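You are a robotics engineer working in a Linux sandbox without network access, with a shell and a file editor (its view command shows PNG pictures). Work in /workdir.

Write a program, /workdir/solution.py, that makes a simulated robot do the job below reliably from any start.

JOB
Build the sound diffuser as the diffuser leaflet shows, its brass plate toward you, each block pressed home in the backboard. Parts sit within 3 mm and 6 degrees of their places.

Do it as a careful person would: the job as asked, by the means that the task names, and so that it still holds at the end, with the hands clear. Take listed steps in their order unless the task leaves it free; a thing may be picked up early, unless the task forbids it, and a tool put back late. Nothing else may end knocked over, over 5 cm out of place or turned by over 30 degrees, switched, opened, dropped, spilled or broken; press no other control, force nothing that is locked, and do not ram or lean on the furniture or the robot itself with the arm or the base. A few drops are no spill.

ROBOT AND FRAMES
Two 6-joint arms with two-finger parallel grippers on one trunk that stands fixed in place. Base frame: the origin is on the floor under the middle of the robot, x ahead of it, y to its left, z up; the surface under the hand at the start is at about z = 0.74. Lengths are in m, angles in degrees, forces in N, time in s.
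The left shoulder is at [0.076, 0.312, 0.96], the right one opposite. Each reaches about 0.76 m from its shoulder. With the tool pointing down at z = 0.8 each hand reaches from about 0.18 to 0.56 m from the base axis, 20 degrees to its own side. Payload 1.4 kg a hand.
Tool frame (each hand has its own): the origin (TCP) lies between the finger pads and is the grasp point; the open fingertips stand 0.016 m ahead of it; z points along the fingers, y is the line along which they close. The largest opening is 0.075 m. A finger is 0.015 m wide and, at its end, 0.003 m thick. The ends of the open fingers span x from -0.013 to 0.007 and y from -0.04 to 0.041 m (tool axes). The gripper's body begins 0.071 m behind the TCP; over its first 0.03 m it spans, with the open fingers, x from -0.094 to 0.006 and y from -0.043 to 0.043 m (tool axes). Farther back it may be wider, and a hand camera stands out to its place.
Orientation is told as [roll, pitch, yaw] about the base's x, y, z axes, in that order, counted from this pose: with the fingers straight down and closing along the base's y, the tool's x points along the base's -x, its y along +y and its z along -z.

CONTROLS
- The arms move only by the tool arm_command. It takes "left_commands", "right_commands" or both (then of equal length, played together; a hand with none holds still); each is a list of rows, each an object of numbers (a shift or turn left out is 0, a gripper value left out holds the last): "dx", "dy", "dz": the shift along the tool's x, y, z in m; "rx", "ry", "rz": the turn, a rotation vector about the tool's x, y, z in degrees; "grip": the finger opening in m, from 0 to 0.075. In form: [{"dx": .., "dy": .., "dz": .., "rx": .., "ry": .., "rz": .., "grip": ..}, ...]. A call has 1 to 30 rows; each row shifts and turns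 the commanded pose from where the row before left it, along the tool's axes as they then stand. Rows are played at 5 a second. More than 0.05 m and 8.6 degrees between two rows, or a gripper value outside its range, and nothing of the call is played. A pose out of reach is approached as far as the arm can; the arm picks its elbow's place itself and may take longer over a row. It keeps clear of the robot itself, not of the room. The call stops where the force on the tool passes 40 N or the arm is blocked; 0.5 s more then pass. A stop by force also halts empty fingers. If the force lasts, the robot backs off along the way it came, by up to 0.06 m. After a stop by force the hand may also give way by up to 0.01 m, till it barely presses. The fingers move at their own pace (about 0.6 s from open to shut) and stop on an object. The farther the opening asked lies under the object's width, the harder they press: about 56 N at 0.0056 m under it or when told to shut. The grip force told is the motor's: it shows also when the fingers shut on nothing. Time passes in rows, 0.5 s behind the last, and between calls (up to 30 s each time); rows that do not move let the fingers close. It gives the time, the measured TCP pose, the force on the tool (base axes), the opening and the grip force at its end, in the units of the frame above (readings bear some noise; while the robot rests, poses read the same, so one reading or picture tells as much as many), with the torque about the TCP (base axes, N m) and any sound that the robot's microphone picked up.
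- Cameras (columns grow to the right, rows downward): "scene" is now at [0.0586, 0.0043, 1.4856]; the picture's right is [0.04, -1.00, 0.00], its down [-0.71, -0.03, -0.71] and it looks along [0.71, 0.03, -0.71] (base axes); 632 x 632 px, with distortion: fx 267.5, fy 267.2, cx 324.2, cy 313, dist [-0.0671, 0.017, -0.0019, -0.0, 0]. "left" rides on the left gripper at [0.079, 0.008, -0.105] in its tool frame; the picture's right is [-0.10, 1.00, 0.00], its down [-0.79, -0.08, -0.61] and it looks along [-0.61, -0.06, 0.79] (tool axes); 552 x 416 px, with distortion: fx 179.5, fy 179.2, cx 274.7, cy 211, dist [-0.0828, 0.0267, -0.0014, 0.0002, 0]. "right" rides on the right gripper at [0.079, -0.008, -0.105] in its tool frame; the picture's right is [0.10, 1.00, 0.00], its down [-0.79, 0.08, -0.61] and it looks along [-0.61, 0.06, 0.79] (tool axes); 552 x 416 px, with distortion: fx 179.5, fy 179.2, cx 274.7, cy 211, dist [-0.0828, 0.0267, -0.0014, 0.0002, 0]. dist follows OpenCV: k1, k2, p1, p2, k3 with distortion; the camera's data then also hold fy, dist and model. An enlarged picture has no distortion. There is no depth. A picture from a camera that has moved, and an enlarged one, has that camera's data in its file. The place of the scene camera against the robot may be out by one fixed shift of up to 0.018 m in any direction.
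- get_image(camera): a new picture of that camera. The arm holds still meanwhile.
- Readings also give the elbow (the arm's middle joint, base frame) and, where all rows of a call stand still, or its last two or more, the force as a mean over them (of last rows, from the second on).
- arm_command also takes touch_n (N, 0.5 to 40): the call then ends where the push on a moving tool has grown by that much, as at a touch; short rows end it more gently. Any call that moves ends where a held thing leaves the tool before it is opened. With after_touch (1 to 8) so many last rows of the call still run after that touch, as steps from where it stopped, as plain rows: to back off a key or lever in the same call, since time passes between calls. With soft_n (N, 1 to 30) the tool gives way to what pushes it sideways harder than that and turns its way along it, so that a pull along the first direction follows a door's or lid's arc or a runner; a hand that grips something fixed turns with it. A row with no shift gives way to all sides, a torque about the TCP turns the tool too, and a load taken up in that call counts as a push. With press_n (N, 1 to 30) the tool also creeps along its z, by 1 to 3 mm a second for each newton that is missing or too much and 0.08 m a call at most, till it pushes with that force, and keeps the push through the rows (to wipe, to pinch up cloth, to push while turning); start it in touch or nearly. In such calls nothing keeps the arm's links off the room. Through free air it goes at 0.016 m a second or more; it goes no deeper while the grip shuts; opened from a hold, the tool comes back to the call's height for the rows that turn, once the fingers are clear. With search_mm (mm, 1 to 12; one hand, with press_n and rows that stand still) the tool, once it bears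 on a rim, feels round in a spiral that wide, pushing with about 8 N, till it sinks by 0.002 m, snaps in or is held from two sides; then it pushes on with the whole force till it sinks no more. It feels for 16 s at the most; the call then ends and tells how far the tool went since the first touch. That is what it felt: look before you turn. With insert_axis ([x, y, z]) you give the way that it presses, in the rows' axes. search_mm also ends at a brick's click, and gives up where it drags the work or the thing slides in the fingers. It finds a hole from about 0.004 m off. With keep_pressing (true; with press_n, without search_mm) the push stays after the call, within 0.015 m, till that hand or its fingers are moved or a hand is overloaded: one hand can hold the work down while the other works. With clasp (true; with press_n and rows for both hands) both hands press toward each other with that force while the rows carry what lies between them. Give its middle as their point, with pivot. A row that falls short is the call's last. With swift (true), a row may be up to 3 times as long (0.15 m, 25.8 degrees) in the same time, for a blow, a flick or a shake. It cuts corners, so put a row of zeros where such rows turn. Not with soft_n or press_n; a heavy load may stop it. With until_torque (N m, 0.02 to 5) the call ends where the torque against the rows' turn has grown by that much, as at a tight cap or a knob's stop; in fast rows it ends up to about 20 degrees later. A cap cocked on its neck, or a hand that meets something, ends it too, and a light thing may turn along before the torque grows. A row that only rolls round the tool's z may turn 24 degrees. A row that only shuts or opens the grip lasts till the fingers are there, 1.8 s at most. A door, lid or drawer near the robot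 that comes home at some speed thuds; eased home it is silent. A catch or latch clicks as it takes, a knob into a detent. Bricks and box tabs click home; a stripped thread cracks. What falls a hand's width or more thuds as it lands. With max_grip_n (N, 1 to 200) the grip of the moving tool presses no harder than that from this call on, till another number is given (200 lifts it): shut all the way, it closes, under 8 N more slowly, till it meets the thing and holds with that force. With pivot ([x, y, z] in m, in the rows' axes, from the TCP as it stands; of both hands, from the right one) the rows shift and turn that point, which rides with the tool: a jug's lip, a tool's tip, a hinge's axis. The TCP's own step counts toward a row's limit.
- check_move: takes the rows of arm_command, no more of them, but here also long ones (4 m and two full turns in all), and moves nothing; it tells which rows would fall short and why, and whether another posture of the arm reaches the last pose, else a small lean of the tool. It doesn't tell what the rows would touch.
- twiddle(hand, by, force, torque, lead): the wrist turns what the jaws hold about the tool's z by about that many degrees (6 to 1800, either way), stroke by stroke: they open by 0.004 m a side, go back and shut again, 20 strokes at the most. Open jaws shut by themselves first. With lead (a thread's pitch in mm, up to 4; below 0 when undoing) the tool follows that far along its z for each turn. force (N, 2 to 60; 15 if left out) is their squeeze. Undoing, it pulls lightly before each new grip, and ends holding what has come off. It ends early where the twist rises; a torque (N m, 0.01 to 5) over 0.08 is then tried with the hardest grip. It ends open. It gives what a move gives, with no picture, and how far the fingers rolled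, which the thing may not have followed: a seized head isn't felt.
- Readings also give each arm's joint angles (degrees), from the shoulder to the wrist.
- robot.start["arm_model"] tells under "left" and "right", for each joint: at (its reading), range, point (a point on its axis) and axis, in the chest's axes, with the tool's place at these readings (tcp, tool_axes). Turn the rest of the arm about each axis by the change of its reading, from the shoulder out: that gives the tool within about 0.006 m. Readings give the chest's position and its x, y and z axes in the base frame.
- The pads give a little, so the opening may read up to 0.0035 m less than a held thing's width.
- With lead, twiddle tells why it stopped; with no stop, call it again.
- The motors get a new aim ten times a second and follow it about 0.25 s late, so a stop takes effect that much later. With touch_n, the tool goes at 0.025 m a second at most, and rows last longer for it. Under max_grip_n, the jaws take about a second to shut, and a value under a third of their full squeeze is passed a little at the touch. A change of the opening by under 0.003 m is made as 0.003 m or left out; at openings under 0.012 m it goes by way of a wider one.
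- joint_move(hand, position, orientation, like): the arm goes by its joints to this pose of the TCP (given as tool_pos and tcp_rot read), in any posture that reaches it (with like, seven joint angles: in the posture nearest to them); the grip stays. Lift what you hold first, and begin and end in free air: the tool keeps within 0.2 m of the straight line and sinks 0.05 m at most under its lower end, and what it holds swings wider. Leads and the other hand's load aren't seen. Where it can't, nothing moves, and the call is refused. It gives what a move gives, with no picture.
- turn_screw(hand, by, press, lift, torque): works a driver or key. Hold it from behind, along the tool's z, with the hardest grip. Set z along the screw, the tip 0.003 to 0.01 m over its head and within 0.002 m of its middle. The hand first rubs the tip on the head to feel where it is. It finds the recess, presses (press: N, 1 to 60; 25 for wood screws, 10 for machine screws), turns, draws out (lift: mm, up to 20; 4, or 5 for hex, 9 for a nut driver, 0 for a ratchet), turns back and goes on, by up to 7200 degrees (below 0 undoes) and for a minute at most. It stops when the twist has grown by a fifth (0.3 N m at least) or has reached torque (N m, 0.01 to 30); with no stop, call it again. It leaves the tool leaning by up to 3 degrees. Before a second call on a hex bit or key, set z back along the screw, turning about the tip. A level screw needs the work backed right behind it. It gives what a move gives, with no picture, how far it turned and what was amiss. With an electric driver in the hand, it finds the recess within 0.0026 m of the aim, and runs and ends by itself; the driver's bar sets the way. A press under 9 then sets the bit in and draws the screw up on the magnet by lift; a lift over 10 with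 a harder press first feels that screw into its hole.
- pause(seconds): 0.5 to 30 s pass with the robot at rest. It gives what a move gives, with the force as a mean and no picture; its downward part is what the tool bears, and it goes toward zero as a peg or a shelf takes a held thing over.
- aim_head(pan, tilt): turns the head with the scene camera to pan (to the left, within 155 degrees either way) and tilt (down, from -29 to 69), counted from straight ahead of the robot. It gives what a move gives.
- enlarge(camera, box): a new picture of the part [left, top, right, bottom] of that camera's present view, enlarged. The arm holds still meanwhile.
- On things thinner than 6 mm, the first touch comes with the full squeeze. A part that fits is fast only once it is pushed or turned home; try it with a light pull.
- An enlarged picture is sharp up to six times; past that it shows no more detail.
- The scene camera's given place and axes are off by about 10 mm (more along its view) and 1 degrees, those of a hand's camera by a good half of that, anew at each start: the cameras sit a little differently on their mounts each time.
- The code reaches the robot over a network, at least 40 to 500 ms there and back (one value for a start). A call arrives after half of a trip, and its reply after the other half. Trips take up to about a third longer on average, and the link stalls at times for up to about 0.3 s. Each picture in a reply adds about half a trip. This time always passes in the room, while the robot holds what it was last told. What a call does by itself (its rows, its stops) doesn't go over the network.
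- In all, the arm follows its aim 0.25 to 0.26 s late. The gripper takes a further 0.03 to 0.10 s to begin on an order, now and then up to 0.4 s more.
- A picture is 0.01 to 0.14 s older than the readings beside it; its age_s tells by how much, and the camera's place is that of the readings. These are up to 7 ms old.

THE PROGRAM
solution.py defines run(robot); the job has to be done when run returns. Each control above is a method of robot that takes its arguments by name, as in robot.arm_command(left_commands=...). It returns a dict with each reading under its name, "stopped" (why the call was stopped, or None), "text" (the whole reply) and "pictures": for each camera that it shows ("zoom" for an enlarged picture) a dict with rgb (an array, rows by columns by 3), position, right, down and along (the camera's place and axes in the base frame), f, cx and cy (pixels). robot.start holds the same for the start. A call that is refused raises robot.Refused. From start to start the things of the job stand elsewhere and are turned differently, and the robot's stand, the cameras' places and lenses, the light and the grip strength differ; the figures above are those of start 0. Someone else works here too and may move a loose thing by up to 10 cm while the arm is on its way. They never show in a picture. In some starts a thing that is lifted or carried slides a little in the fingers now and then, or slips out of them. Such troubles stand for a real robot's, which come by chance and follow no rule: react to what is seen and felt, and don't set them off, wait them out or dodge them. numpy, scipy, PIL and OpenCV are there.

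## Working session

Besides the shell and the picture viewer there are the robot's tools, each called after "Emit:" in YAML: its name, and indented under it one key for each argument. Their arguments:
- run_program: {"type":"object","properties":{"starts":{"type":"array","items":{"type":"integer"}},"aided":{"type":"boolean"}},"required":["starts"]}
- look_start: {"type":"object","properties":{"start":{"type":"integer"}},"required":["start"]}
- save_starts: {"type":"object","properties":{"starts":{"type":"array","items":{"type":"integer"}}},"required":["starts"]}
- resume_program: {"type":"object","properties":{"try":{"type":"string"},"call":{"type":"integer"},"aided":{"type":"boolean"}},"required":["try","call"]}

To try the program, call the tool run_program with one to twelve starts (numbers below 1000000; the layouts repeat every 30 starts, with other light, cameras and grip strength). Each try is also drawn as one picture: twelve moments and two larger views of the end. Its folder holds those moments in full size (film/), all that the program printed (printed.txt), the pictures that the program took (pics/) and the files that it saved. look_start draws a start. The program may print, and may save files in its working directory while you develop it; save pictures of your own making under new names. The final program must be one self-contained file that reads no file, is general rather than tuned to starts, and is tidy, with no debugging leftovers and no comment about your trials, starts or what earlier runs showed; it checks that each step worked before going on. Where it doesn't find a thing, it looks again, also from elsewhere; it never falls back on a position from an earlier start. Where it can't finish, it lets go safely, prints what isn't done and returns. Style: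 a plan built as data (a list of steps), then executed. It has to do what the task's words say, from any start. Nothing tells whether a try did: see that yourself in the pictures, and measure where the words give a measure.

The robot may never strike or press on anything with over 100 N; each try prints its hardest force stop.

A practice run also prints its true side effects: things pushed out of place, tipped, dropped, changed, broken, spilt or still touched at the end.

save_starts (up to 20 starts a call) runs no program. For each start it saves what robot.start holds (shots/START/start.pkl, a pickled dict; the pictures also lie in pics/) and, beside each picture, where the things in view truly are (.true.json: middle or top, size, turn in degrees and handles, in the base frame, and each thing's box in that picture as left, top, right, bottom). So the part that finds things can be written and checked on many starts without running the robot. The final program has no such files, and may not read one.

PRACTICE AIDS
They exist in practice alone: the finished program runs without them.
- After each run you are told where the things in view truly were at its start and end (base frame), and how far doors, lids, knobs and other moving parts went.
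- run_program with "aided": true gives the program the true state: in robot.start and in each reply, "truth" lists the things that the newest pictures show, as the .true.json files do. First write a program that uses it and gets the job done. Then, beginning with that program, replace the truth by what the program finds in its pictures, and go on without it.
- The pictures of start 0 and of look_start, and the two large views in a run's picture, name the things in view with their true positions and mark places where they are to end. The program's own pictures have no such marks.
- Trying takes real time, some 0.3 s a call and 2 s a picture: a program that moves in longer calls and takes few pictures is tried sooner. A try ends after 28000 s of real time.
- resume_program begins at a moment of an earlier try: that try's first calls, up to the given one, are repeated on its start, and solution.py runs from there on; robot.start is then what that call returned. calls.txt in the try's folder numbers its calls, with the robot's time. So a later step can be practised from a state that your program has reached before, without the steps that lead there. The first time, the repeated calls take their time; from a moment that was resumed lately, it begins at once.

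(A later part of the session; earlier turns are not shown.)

```bash
cd /workdir; cut -c1-700 runs/009_start0/printed.txt | sed 's/left_//g; s/ft_torque: [^|]*|//' | head -130
```

```text
mount [ 2.5 -4.  -0.2  0.2  0.  -0.2]
  look err [0.2 4.2 2.5 0.4 2.6 2.5] 0.85 0.32
  look err [-2.9  3.2 -2.7 -0.6  2.8  1.8] 0.93 0.24
pre [-5.2 -1.5 22.5 -0.3  0.9 -0.4]
at [-0.4  1.3 -0.2  0.3  0.4  0.2]
   | time_s: 10.0 | tool_pos: [0.4493, 0.2182, 0.787] | tcp_rot: [1.1, -27.9, -5.0] | force: [-1.5, -0.5, 3.1] | mean force: [-0.31, -0.37, 3.19] |  finger_gap: 0.039 | finger_force: 55.7
   T short block [0.45, 0.221, 0.768] -93.0 0 [0.75, 0.787]
   T diffuser backboard [0.52, -0.035, 0.761] -90.0 0 [0.75, 0.772]
   | time_s: 11.6 | tool_pos: [0.4501, 0.2183, 0.868] | tcp_rot: [1.0, -28.1, -5.0] | force: [-0.6, 0.1, -2.7] |  finger_gap: 0.039 | finger_force: 55.7
  held [(39, 0.9201961024378223)] change [ 0.4  0.9 -1.1  0.2  0.6 -0. ] at [449.8 221.1 842. ] [-0.2  0.5 -3.1]
  look err [-2.8  3.2 -3.9 -0.6  2.8  1.7] 0.91 0.31
   T short block [0.45, 0.221, 0.848] -93.0 0 [0.829, 0.866]
   T diffuser backboard [0.52, -0.035, 0.761] -90.0 0 [0.75, 0.772]
  held [(39, 0.9533186839125145)] change [ 0.2 -0.   0.   0.   0.5  0.1] at [480.3  51.  833.2] [ 0.8 -0.  -0.6]
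  look err [-0.5  8.6 -5.1  0.8  2.6  1.8] 0.88 0.3
   T short block [0.481, 0.051, 0.839] -91.0 1 [0.82, 0.858]
   T diffuser backboard [0.52, -0.035, 0.761] -90.0 0 [0.75, 0.772]
h 0.04 [ 0.3 -1.5 39.  -0.  -0.1  0. ]
  held [(39, 0.9618288106500585)] change [ 0.  -0.   0.  -0.   0.  -0.1] at [479.9  49.7 810.6] [ 0.1 -0.   0.3]
  look err [ 0.1 11.1 -5.2  0.9  2.6  2. ] 0.89 0.33
   T short block [0.48, 0.05, 0.816] -90.0 1 [0.797, 0.835]
   T diffuser backboard [0.52, -0.035, 0.761] -90.0 0 [0.75, 0.772]
h 0.025 [-0.   1.1 24.5 -0.  -0.2  0.2]
  held [(39, 0.9727874904085396)] change [ 0.1  0.1 -0.1 -0.1  0.  -0. ] at [478.9  50.  796.3] [-0.1 -0.1  0.4]
  look err [ 0.2 11.4 -5.2  0.9  2.7  2.1] 0.86 0.34
   T short block [0.479, 0.05, 0.802] -90.0 1 [0.783, 0.821]
   T diffuser backboard [0.52, -0.035, 0.761] -90.0 0 [0.75, 0.772]
h 0.017 [ 0.9 -0.2 18.1 -0.1 -0.1  0.1]
  held [(39, 0.9731183625849112)] change [ 0.1  0.  -0.1 -0.  -0.   0. ] at [479.9  48.8 789.8] [-0.1 -0.1  0.1]
  look err [ 0.5 11.4 -5.1  0.8  2.7  2.2] 0.86 0.34
   T short block [0.481, 0.048, 0.795] -90.0 1 [0.776, 0.814]
   T diffuser backboard [0.52, -0.035, 0.761] -90.0 0 [0.75, 0.772]
   | time_s: 37.1 | tool_pos: [0.4763, 0.037, 0.8097] | tcp_rot: [-1.3, -33.1, -2.0] | force: [-2.4, 1.0, 8.0] | mean force: [-2.03, 1.31, 7.94] |  finger_gap: 0.039 | finger_force: 56.0 | the left tool went since the first touch: [0.0002, 0.0005, -0.0008]
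after [ 3.2 -1.1 11.5 -0.7 -4.1 -0.7]
  held [(39, 0.9645354686194219)] change [-0.2 -0.  -1.6  0.1 -2.3 -0. ] at [481.7  48.4 785.3] [-0.7 -6.6 -0.9]
  look err [ 0.9 12.2 -4.3  0.9  2.4  2.1] 0.86 0.34
   T short block [0.483, 0.048, 0.789] -91.0 6 [0.769, 0.81]
   T diffuser backboard [0.52, -0.035, 0.761] -90.0 0 [0.75, 0.772]
   | time_s: 38.7 | tool_pos: [0.471, 0.0372, 0.7951] | tcp_rot: [-1.1, -31.2, -2.9] | force: [-1.1, 0.9, 5.1] | mean force: [-1.15, 0.73, 5.9] |  finger_gap: 0.0502 | finger_force: 0.2
   T short block [0.476, 0.049, 0.785] -90.0 21 [0.761, 0.809]
   T diffuser backboard [0.52, -0.035, 0.761] -90.0 0 [0.75, 0.772]
   | time_s: 40.3 | tool_pos: [0.4648, 0.0417, 0.8454] | tcp_rot: [0.7, -27.9, -3.3] | force: [0.2, -0.4, -1.1] |  finger_gap: 0.0499 | finger_force: 0.1
lifted [-6.2  4.5 50.3  1.7  3.2  0.5]
every row is in reach
   | time_s: 41.1 | tool_pos: [0.4638, 0.0431, 0.8444] | tcp_rot: [1.0, -27.6, -3.4] | force: [1.4, -0.9, -0.1] |  finger_gap: 0.0499 | finger_force: 0.2
  look err [-1.   9.8 -5.6  0.9  2.6  1.9] 0.85 0.33
   T short block [0.475, 0.049, 0.784] -90.0 16 [0.76, 0.807]
   T diffuser backboard [0.52, -0.035, 0.761] -90.0 0 [0.75, 0.772]
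  look err [-3.4  7.7 -5.  -0.   2.8  1.8] 0.82 0.3
pre [ 0.4 -0.5 23.9 -0.1  0.  -0.1]
at [-1.2  0.8 -0.8  0.2  0.2 -0. ]
   | time_s: 48.1 | tool_pos: [0.5283, 0.1376, 0.7888] | tcp_rot: [0.1, -33.0, 0.0] | force: [-0.9, -0.3, 1.4] | mean force: [-0.28, -0.12, 1.07] |  finger_gap: 0.039 | finger_force: 56.0
   T short block [0.53, 0.144, 0.769] -88.0 0 [0.75, 0.787]
   T diffuser backboard [0.52, -0.035, 0.761] -90.0 0 [0.75, 0.772]
   | time_s: 49.7 | tool_pos: [0.5279, 0.1385, 0.8692] | tcp_rot: [0.1, -33.0, 0.0] | force: [-0.4, 0.2, -0.5] |  finger_gap: 0.039 | finger_force: 55.9
  held [(37, 0.9218378855828331)] change [ 1.1  0.1 -1.2 -0.1  0.9  0.3] at [529. 145. 841.] [0.  1.1 1.6]
  look err [-1.7  6.7 -6.5 -0.2  2.9  1.9] 0.84 0.34
   T short block [0.529, 0.144, 0.847] -88.0 0 [0.829, 0.866]
   T diffuser backboard [0.52, -0.035, 0.761] -90.0 0 [0.75, 0.772]
  held [(37, 0.9268753929637132)] change [-0.  -0.1 -0.3 -0.1 -0.4  0.1] at [565.4   6.3 847.7] [ 0.1 -2.1 -0.8]
  look err [-1.1 10.1 -8.2  0.7  2.5  1.7] 0.93 0.32
   T short block [0.566, 0.006, 0.853] -91.0 2 [0.834, 0.873]
   T diffuser backboard [0.52, -0.035, 0.761] -90.0 0 [0.75, 0.772]
h 0.04 [ 0.6 -1.  41.6 -0.1 -0.2 -0.1]
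  held [(37, 0.9277849220009202)] change [ 0.   0.1  0.  -0.2  0.1  0.1] at [562.6   4.5 814.4] [ 0.2 -0.3 -0.3]
  look err [-1.7  8.9 -6.9  0.8  2.4  1.6] 0.8 0.32
   T short block [0.563, 0.004, 0.82] -90.0 0 [0.801, 0.839]
   T diffuser backboard [0.52, -0.035, 0.761] -90.0 0 [0.75, 0.772]
h 0.025 [ 0.1 -2.1 27.5 -0.  -0.4 -0.3]
  held [(37, 0.9062483762955583)] change [-0.1 -0.2 -0.1  0.6 -0.3 -0.2] at [563.2   4.3 799.5] [-0.7 -0.5 -0.4]
  look err [-1.7  8.5 -7.2  0.8  2.6  1.5] 0.78 0.31
   T short block [0.563, 0.004, 0.805] -90.0 1 [0.786, 0.824]
   T diffuser backboard [0.52, -0.035, 0.761] -90.0 0 [0.75, 0.772]
h 0.017 [-0.7 -1.2 13.6 -0.1  0.2 -0.1]
  held [(37, 0.955478322285635)] change [ 0.4 -0.1 -0.1  0.   0.7  0.2] at [561.8   5.  785.1] [-0.2  0.6 -0.2]
  look err [-1.9  8.5 -7.6  0.7  2.2  1.6] 0.75 0.4
   T short block [0.563, 0.005, 0.791] -90.0 0 [0.772, 0.81]
   T diffuser backboard [0.52, -0.035, 0.761] -90.0 0 [0.75, 0.772]
h 0.009 [ 1.  -1.2 12.5 -0.3 -0.2  0. ]
   | time_s: 58.4 | tool_pos: [0.5619, -0.0024, 0.8132] | tcp_rot: [-1.1, -33.5, -0.5] | force: [1.7, -1.4, 1.7] |  finger_gap: 0.039 | finger_force: 56.1
   T short block [0.564, 0.005, 0.789] -90.0 0 [0.77, 0.808]
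   T diffuser backboard [0.52, -0.035, 0.761] -90.0 0 [0.75, 0.772]
h 0.003 [ 0.4 -1.5 10.3 -0.3 -0.3  0. ]
   | time_s: 60.6 | tool_pos: [0.5613, -0.0027, 0.811] | tcp_rot: [-1.1, -33.6, -0.5] | force: [-2.6, 1.6, 5.2] |  finger_gap: 0.039 | finger_force: 55.4
   T short block [0.564, 0.005, 0.789] -90.0 1 [0.77, 0.808]
   T diffuser backboard [0.52, -0.035, 0.761] -90.0 0 [0.75, 0.772]
h -0.002 [ 0.6 -1.6  9.9 -0.3 -0.3  0. ]
   | time_s: 61.8 | tool_pos: [0.5615, -0.0028, 0.8106] | tcp_rot: [-1.1, -33.6, -0.5] | force: [-2.0, 1.2, 8.7] |  finger_gap: 0.039 | finger_force: 56.2
   T short block [0.564, 0.005, 0.789] -90.0 1 [0.77, 0.808]
   T diffuser backboard [0.52, -0.035, 0.761] -90.0 0 [0.75, 0.772]
h -0.008 [ 0.4 -1.5  9.3 -0.4 -0.5 -0.1]
   | time_s: 63.1 | tool_pos: [0.5612, -0.0027, 0.81] | tcp_rot: [-1.2, -33.8, -0.6] | force: [-3.5, 1.3, 12.1] |  finger_gap: 0.039 | finger_force: 55.5
   T short block [0.564, 0.005, 0.789] -90.0 1 [0.77, 0.808]
   T diffuser backboard [0.52, -0.035, 0.761] -90.0 0 [0.75, 0.772]
after [ 0.4 -1.5  9.3 -0.4 -0.5 -0.1]
  held [(37, 0.9494758532679715)] change [-0.  -0.1  0.1  0.2  0.   0.1] at [563.3   5.4 783.1] [-0.5 -0.4 -0.4]
  look err [-1.5  9.  -5.6  0.7  2.3  1.6] 0.74 0.29
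   T short block [0.564, 0.005, 0.789] -90.0 1 [0.77, 0.808]
   T diffuser backboard [0.52, -0.035, 0.761] -90.0 0 [0.75, 0.772]
   | time_s: 65.7 | tool_pos: [0.5604, -0.0039, 0.8124] | tcp_rot: [-1.2, -33.9, -0.8] | force: [0.7, -0.1, 0.2] | mean force: [-0.14, 0.14, 0.46] |  finger_gap: 0.0499 | finger_force: 0.1
   T short block [0.563, 0.007, 0.78] -90.0 0 [0.761, 0.798]
   T diffuser backboard [0.521, -0.035, 0.761] -90.0 0 [0.75, 0.772]
   | time_s: 67.3 | tool_pos: [0.5619, -0.0021, 0.8561] | tcp_rot: [-0.7, -33.2, -0.9] | force: [-2.7, 2.1, -1.1] |  finger_gap: 0.0499 | finger_force: 0.0
lifted [ 1.5  1.8 43.7  0.4  0.7  0.2]
every row is in reach
   | time_s: 68.1 | tool_pos: [0.5606, -0.002, 0.8559] | tcp_rot: [-0.5, -32.9, -1.1] | force: [1.6, -1.2, 1.0] |  finger_gap: 0.0499 | finger_force: 0.0
  look err [-2.5  8.7 -8.2  0.7  2.2  1.6] 0.82 0.3
   T short block [0.563, 0.007, 0.78] -90.0 0 [0.761, 0.798]
   T diffuser backboard [0.521, -0.035, 0.761] -90.0 0 [0.75, 0.772]
  look err [-3.1  5.9 -4.   0.3  2.6  1.9] 0.8 0.32
pre [ 1.3 -1.7 19.6 -0.1 -0.1  0. ]
at [-0.2 -0.1 -1.5 -0.   0.  -0. ]
   | time_s: 75.0 | tool_pos: [0.4493, 0.1384, 0.8118] | tcp_rot: [-0.9, -27.8, 5.3] | force: [-0.6, -0.4, 2.8] | mean force: [-0.4, -0.46, 2.37] |  finger_gap: 0.039 | finger_force: 56.0
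   T medium block [0.45, 0.144, 0.781] -83.0 0 [0.75, 0.812]
   T diffuser backboard [0.521, -0.035, 0.761] -90.0 0 [0.75, 0.772]
   | time_s: 76.6 | tool_pos: [0.449, 0.139, 0.8902] | tcp_rot: [-0.6, -27.5, 5.1] | force: [-0.4, 0.1, -1.3] |  finger_gap: 0.039 | finger_force: 55.9
  held [(45, 0.9366579751317367)] change [ 1.3 -0.8 -0.6  0.3  1.   0.1] at [448.8 145.3 839.4] [-0.2  1.5  6.8]
  look err [-2.3  6.3 -4.7  0.1  2.7  1.8] 0.81 0.33
   T medium block [0.45, 0.145, 0.858] -83.0 1 [0.827, 0.889]
   T diffuser backboard [0.521, -0.035, 0.761] -90.0 0 [0.75, 0.772]
  held [(46, 0.9677551183749425)] change [ 0.4 -0.3  2.1  0.4 -0.8  0.4] at [522.1  52.6 829.1] [ 0.5 -0.8 -0.2]
  look err [-0.7  9.9 -5.8  0.6  2.8  2. ] 0.78 0.37
   T medium block [0.522, 0.052, 0.848] -90.0 2 [0.816, 0.88]
   T diffuser backboard [0.521, -0.035, 0.761] -90.0 0 [0.75, 0.772]
h 0.04 [ 0.6  0.1 41.2 -0.2 -0.2 -0.2]
  held [(46, 0.9555865478480434)] change [-0.2 -0.1  0.1  0.1 -0.2 -0.1] at [522.3  49.3 813.2] [-0.2 -0.4 -0.1]
  look err [ 0.3 10.7 -5.9  0.9  2.6  2. ] 0.8 0.33
   T medium block [0.522, 0.049, 0.832] -90.0 1 [0.801, 0.864]
   T diffuser backboard [0.521, -0.035, 0.761] -90.0 0 [0.75, 0.772]
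h 0.025 [ 0.7 -0.4 25.4 -0.4 -0.1  0.2]
```

```bash
cd /workdir; ls; ls dev runs; wc -l dev/p*.py dev/e4.py
```

```text
dev
pics
runs
shots
solution.py
start0
dev:
S.py
a1.py
e1.py
e2.py
e3.py
e4.py
explib.py
explib2.py
kin.py
mont.py
p1_base.py
p2_fit.py
p3_hand_vision.py
p4_arm.py
res.pkl
t1.py
t2.py
t3.py
t4.py
t5.py
viz.py

runs:
002_start1
004_start0
005_start0
006_start3
007_start0
007_start3
008_start0
008_start22
008_start3
008_start5
009_start0
  177 dev/p1_base.py
  200 dev/p2_fit.py
   73 dev/p3_hand_vision.py
  142 dev/p4_arm.py
   66 dev/e4.py
  658 total
```

```bash
cd /workdir/dev; cat p1_base.py p2_fit.py
```

```text
"""Builds the sound diffuser that the leaflet shows.

The head camera reads the leaflet's plan view and finds the backboard and the blocks. From these a list of steps
is made and then worked through. Each hand is steered by its own camera: the edges of the known solids are fitted
to its pictures, which tells where the fingers and the held block truly are against the block or the socket.
"""
import itertools
from dataclasses import dataclass

import cv2
import numpy as np
from scipy.optimize import linear_sum_assignment
from scipy.spatial import ConvexHull
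from scipy.spatial.transform import Rotation

cv2.setNumThreads(1)

# The kit. Lengths in m. The kinds are listed in the order of the leaflet's steps.
HEIGHTS = {"short": 0.025, "medium": 0.050, "tall": 0.075, "extra tall": 0.100}
SIDE = 0.040
TENON = 0.012
SOCKET = 0.0290
BEVEL = 0.0003
PITCH = 0.042
ROWS, COLUMNS = 3, 5
BOARD = np.array([0.154, 0.238, 0.021])
PLATE = (-0.0762, -0.0668, 0.035)
FLOOR_Z = 0.750
TABLE_Z = 0.740

X, Y, Z = np.eye(3)
FINGERS_DOWN = np.diag([-1.0, 1.0, -1.0])


class Trouble(Exception):
    """A step did not work out; the message says how."""


# ---------------------------------------------------------------- geometry

def turn(vector):
    return Rotation.from_rotvec(vector).as_matrix()


def turn_vector(matrix):
    return Rotation.from_matrix(matrix).as_rotvec()


def wrap(angle, period):
    return (angle + period / 2) % period - period / 2


@dataclass
class Pose:
    R: np.ndarray
    p: np.ndarray

    def __matmul__(self, other):
        return Pose(self.R @ other.R, self.R @ other.p + self.p)

    def inverse(self):
        return Pose(self.R.T, -self.R.T @ self.p)

    def apply(self, points):
        return np.asarray(points) @ self.R.T + self.p

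    def shifted(self, shift):
        return Pose(self.R, self.p + shift)

    def nudged(self, twist):
        """Shifted by twist[:3] and turned about its own origin by twist[3:], both in the outer axes."""
        return Pose(turn(twist[3:]) @ self.R, self.p + twist[:3])

    def twist_to(self, other):
        return np.r_[other.p - self.p, turn_vector(other.R @ self.R.T)]

    @property
    def yaw(self):
        return float(np.arctan2(-self.R[0, 1], self.R[1, 1]))


def upright(x, y, z, yaw):
    return Pose(turn(yaw * Z), np.array([x, y, z], float))


def box_corners(low, high):
    return np.array(list(itertools.product(*zip(low, high))), float)


def hull_planes(points):
    """Rows [n, d] such that n . x + d <= 0 inside the convex hull of the points."""
    return np.unique(np.round(ConvexHull(points).equations, 7), axis=0)


def placed_planes(planes, pose):
    normals = planes[:, :3] @ pose.R.T
    return np.c_[normals, planes[:, 3] - normals @ pose.p]


def box_edges(low, high):
    """Each edge as its two ends, the normals of its two faces and the way to its darker side (if known)."""
    edges = []
    for axis in range(3):
        u, v = (axis + 1) % 3, (axis + 2) % 3
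        for su, sv in itertools.product((-1, 1), repeat=2):
            a, b = np.array(low, float), np.array(high, float)
            a[u] = b[u] = high[u] if su > 0 else low[u]
            a[v] = b[v] = high[v] if sv > 0 else low[v]
            edges.append([a, b, su * np.eye(3)[u], sv * np.eye(3)[v], np.zeros(3)])
    return edges


def cell_offset(cell):
    """Rows count from the back and columns from the left, as in the leaflet's view from above."""
    row, column = cell
    return np.array([((ROWS - 1) / 2 - row) * PITCH, ((COLUMNS - 1) / 2 - column) * PITCH, 0.0])


def block_extent(kind):
    """The low and high corners of a block's body as its bevelled edges show."""
    return np.array([[-SIDE / 2, -SIDE / 2, 0], [SIDE / 2, SIDE / 2, HEIGHTS[kind]]]) + [[BEVEL], [-BEVEL]]


class Block:
    """A block. Its pose is that of its shoulder's middle, where the tenon begins; z runs up the block."""

    def __init__(self, kind, pose):
        self.kind, self.pose, self.height = kind, pose, HEIGHTS[kind]
        self.low, self.high = block_extent(kind)
        self.edges = np.array(box_edges(self.low, self.high))
        self.planes = hull_planes(box_corners(self.low, self.high))

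    def solids(self):
        return [placed_planes(self.planes, self.pose)]

    def visible_edges(self):
        return self.edges

    @property
    def top(self):
        return self.pose.apply(self.height * Z)


class Board:
    """The backboard and the blocks seated in it. Its pose is that of its top's middle; the plate is toward -x."""

    def __init__(self, pose, cells):
        self.pose, self.cells, self.seated = pose, list(cells), {}
        self.low, self.high = BOARD * [-0.5, -0.5, -1], BOARD * [0.5, 0.5, 0]
        self.planes = hull_planes(box_corners(self.low, self.high))

    def seat(self, cell):
        return self.pose @ Pose(np.eye(3), cell_offset(cell))

    def blocks(self):
        return [Block(kind, self.seat(cell)) for cell, kind in self.seated.items()]

    def solids(self):
        return [placed_planes(self.planes, self.pose)] + [block.solids()[0] for block in self.blocks()]

    def visible_edges(self):
        edges = box_edges(self.low, self.high)
        near, far, half = PLATE
        for x, darker in ((near, -X), (far, X)):
            edges.append([np.array([x, -half, 0]), np.array([x, half, 0]), Z, Z, darker])
        for side in (-1, 1):
            edges.append([np.array([near, side * half, 0]), np.array([far, side * half, 0]), Z, Z, side * Y])
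        for cell in self.cells:
            middle = cell_offset(cell)
            if cell in self.seated:
                edges += box_edges(*(middle + block_extent(self.seated[cell])))
                continue
            for out, along in ((X, Y), (-X, Y), (Y, X), (-Y, X)):
                rim = middle + out * SOCKET / 2
                edges.append([rim - along * SOCKET / 2, rim + along * SOCKET / 2, -out, -out, -Z - out])
        return np.array(edges)


# ---------------------------------------------------------------- fitting solids to pictures

def sample(image, pixels):
    """The image's values at the pixels, an array of shape (n, m, 2)."""
    pixels = np.asarray(pixels, np.float32)
    return cv2.remap(image, pixels[..., 0], pixels[..., 1], cv2.INTER_LINEAR, borderMode=cv2.BORDER_CONSTANT)


def camera_pose(picture):
    axes = np.c_[picture["right"], picture["down"], picture["along"]]
    return Pose(Rotation.from_matrix(axes).as_matrix(), np.array(picture["position"], float))


class View:
    """An enlarged (undistorted) picture. The camera rides on the rig, whose pose a fit may correct."""

    def __init__(self, picture, rig, mount):
        self.rgb = np.asarray(picture["rgb"], np.float32)
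        self.f, self.centre = picture["f"], np.array([picture["cx"], picture["cy"]])
        self.size = np.array(self.rgb.shape[1::-1])
        self.rig, self.mount = rig, mount
        smooth = cv2.GaussianBlur(self.rgb, (0, 0), 1.0)
        level = 8 * (cv2.GaussianBlur(self.rgb.mean(axis=2), (0, 0), 6.0) + 20)[..., None]
        self.gx = cv2.Sobel(smooth, cv2.CV_32F, 1, 0) / level
        self.gy = cv2.Sobel(smooth, cv2.CV_32F, 0, 1) / level
        self.maps = {}

    @property
    def camera(self):
        return self.rig @ self.mount

    def project(self, points, camera=None):
        camera = camera or self.camera
        local = (points - camera.p) @ camera.R
        return self.centre + self.f * local[..., :2] / np.maximum(local[..., 2:], 1e-3)

    def holds(self, pixels, margin=3):
        return np.all((pixels > margin) & (pixels < self.size - 1 - margin), axis=-1)

    def colours(self, points):
        return sample(self.rgb, self.project(points).reshape(-1, points.shape[-2], 2)).reshape(points.shape)

    def edge_maps(self, blur):
        """How strongly edges of each of eight directions stand out near each pixel."""
        if blur not in self.maps:
            layers = []
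            for angle in np.arange(8) * np.pi / 8:
                across = cv2.GaussianBlur(self.gx * np.float32(np.cos(angle)) + self.gy * np.float32(np.sin(angle)),
                                          (0, 0), 1.0)
                along = self.gy * np.float32(np.cos(angle)) - self.gx * np.float32(np.sin(angle))
                power = np.linalg.norm(across, axis=2) - 1.5 * np.linalg.norm(along, axis=2)
                layers.append(cv2.GaussianBlur(edge_strength(power), (0, 0), blur))
            self.maps[blur] = np.array(layers)
        return self.maps[blur]

    def edge_support(self, pixels, normals, blur):
        """Mean edge strength under each set of model pixels."""
        bins = np.round(np.arctan2(normals[..., 1], normals[..., 0]) * 8 / np.pi).astype(int) % 8
        spots = np.clip(np.round(pixels), 0, self.size - 1).astype(int)
        return (self.edge_maps(blur)[bins, spots[..., 1], spots[..., 0]] * self.holds(pixels, 0)).mean(axis=-1)


def edge_strength(gradient):
    square = np.maximum(gradient, 0) ** 2
    return square / (square + 0.045 ** 2)


def hidden(eye, points, solids):
    """Which points lie behind or inside any of the convex solids, seen from the eye."""
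    rays = points - eye
    reach = 1 - 0.0015 / np.linalg.norm(rays, axis=1)
    result = np.zeros(len(points), bool)
    for planes in solids:
        rate = rays @ planes[:, :3].T
        cross = -(planes[:, :3] @ eye + planes[:, 3]) / np.where(np.abs(rate) < 1e-9, 1e-9, rate)
        enter = np.where(rate < -1e-9, cross, 0).max(axis=1)
        leave = np.where(rate >= -1e-9, cross, np.inf).min(axis=1)
        result |= (enter < leave - 1e-4) & (enter < reach)
    return result


def edge_points(view, body, solids, spacing=9.0):
    """Points on the body's edges that the camera sees: rows of (point, direction, darker side), in its own axes."""
    edges = body.visible_edges()
    camera = view.camera
    sight = body.pose.inverse().apply(camera.p) - (edges[:, 0] + edges[:, 1]) / 2
    sight /= np.linalg.norm(sight, axis=1, keepdims=True)
    facing = np.maximum((sight * edges[:, 2]).sum(axis=1), (sight * edges[:, 3]).sum(axis=1))
    edges = edges[facing > 0.04]
    ends = view.project(body.pose.apply(edges[:, :2]))
    counts = np.clip(np.linalg.norm(ends[:, 1] - ends[:, 0], axis=1) / spacing, 1, 40).astype(int)
    edges = np.repeat(edges, counts, axis=0)
    share = np.concatenate([(np.arange(n) + 0.75) / (n + 0.5) for n in counts] + [[]])[:, None]
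    span = edges[:, 1] - edges[:, 0]
    points = np.stack([edges[:, 0] + share * span, span / np.linalg.norm(span, axis=1, keepdims=True),
                       edges[:, 4]], axis=1)
    world = body.pose.apply(points[:, 0])
    keep = view.holds(view.project(world)) & ((world - camera.p) @ camera.R[:, 2] > 0.02)
    return points[keep][~hidden(camera.p, world[keep], solids)]


def projected_edges(view, pose, points):
    """World points, pixels, unit normals in the picture, and the sign of the brightness step along each normal."""
    world = pose.apply(points[:, 0])
    pixels = view.project(world)
    along = view.project(world + 1e-4 * points[:, 1] @ pose.R.T) - pixels
    normals = along[:, ::-1] * [-1, 1] / (np.linalg.norm(along, axis=1, keepdims=True) + 1e-12)
    darker = view.project(world + 1e-4 * points[:, 2] @ pose.R.T) - pixels
    return world, pixels, normals, -np.sign(np.round((darker * normals).sum(axis=1), 6))


def find_edges(view, pixels, normals, signs, width):
    """For each model pixel: how far along its normal the picture's edge lies, and how sure that is (0 to 1)."""
    reach = int(2.5 * width) + 2
    steps = np.arange(-reach, reach + 1.0)
    gradient = 0
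    for aside in (-3, 0, 3):
        spots = (pixels + aside * normals[:, ::-1] * [1, -1])[:, None] + steps[:, None] * normals[:, None]
        gradient = gradient + (sample(view.gx, spots) * normals[:, :1, None]
                               + sample(view.gy, spots) * normals[:, 1:, None]) / 3
    power = np.linalg.norm(gradient, axis=2) * (gradient.sum(axis=2) * signs[:, None] >= 0)
    before, here, after = power[:, :-2], power[:, 1:-1], power[:, 2:]
    offsets = steps[1:-1] + np.clip(0.5 * (after - before) / np.maximum(2 * here - before - after, 1e-9), -1, 1)
    weights = ((here > before) & (here >= after)) * edge_strength(here) * np.exp(-0.5 * (offsets / width) ** 2)
    sharpened = weights ** 2
    return (sharpened * offsets).sum(axis=1) / (sharpened.sum(axis=1) + 1e-12), weights.max(axis=1)


def spread(shift, lift, lean, yaw):
    """Prior spreads of a twist: sideways and upward (m), leaning and about the vertical (degrees)."""
    return np.diag(np.r_[shift, shift, lift, np.radians([lean, lean, yaw])])


FIXED = np.zeros((6, 6))


def fit(view, rig_freedom, movers, solids, widths):
    """Moves the rig and the bodies so that their edges fall on those of the picture.

    movers lists (body, freedom). A freedom is a matrix whose columns are the twists of one standard deviation;
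    solids() gives all that hides edges. Returns for each body the count of points seen and their support (0 to 1).
    """
    count = 6 * (1 + len(movers))
    state = np.zeros(count)
    rig, starts = view.rig, [body.pose for body, _ in movers]
    for index, width in enumerate(widths):
        if index % 3 == 0:
            hiding = solids()
            points = [edge_points(view, body, hiding) for body, _ in movers]
            owner = np.repeat(np.arange(len(movers)), [len(some) for some in points])
        if len(owner) == 0:
            return [(0, 0.0)] * len(movers)
        parts = [projected_edges(view, body.pose, some) for (body, _), some in zip(movers, points)]
        world, pixels, normals, signs = (np.concatenate(column) for column in zip(*parts))
        offsets, weights = find_edges(view, pixels, normals, signs, width)
        camera = view.camera
        depth = (world - camera.p) @ camera.R[:, 2]
        slope = np.c_[view.f * normals, -((pixels - view.centre) * normals).sum(axis=1)] / depth[:, None]
        slope = slope @ camera.R.T
        jacobian = np.zeros((len(owner), count))
        jacobian[:, :6] = -np.c_[slope, np.cross(world - view.rig.p, slope)] @ rig_freedom
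        for k, (body, freedom) in enumerate(movers):
            own = owner == k
            jacobian[own, 6 * k + 6:6 * k + 12] = np.c_[slope[own], np.cross(world[own] - body.pose.p,
                                                                               slope[own])] @ freedom
        weighted = jacobian.T * weights / max(width, 1.5) ** 2
        state += np.linalg.solve(weighted @ jacobian + np.eye(count), weighted @ offsets - state)
        view.rig = rig.nudged(rig_freedom @ state[:6])
        for k, (body, freedom) in enumerate(movers):
            body.pose = starts[k].nudged(freedom @ state[6 * k + 6:6 * k + 12])
    return [(int((owner == k).sum()), float(weights[owner == k].sum() / max((owner == k).sum(), 1)))
            for k in range(len(movers))]


def narrowing(width):
    """Search widths (pixels) from the given one down to the finest."""
    return [w for w in (14, 12, 10, 8, 8, 6, 6, 4, 4, 3, 3, 2, 2, 2, 1.5, 1.5, 1.5) if w <= width]


def solids_of(bodies, others=()):
    return lambda: [solid for body in bodies for solid in body.solids()] + list(others)


def slide_search(view, body, solids, reach, step, yaws, blur=2.0):
    """Tries the body at shifts and turns round its pose and leaves it where the picture's edges agree best."""
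    line = np.arange(-reach, reach + step / 2, step)
    shifts = np.array([(x, y, 0) for x in line for y in line])
    start, best = body.pose, (-1, body.pose)
    for yaw in yaws:
        body.pose = start.nudged(np.r_[0, 0, 0, 0, 0, yaw])
        points = edge_points(view, body, body.solids() + list(solids))
        if len(points) == 0:
            continue
        world, _, normals, _ = projected_edges(view, body.pose, points[::len(points) // 160 + 1])
        support = view.edge_support(view.project(world + shifts[:, None]), normals, blur)
        if support.max() > best[0]:
            best = (support.max(), body.pose.shifted(shifts[support.argmax()]))
    body.pose = best[1]
```

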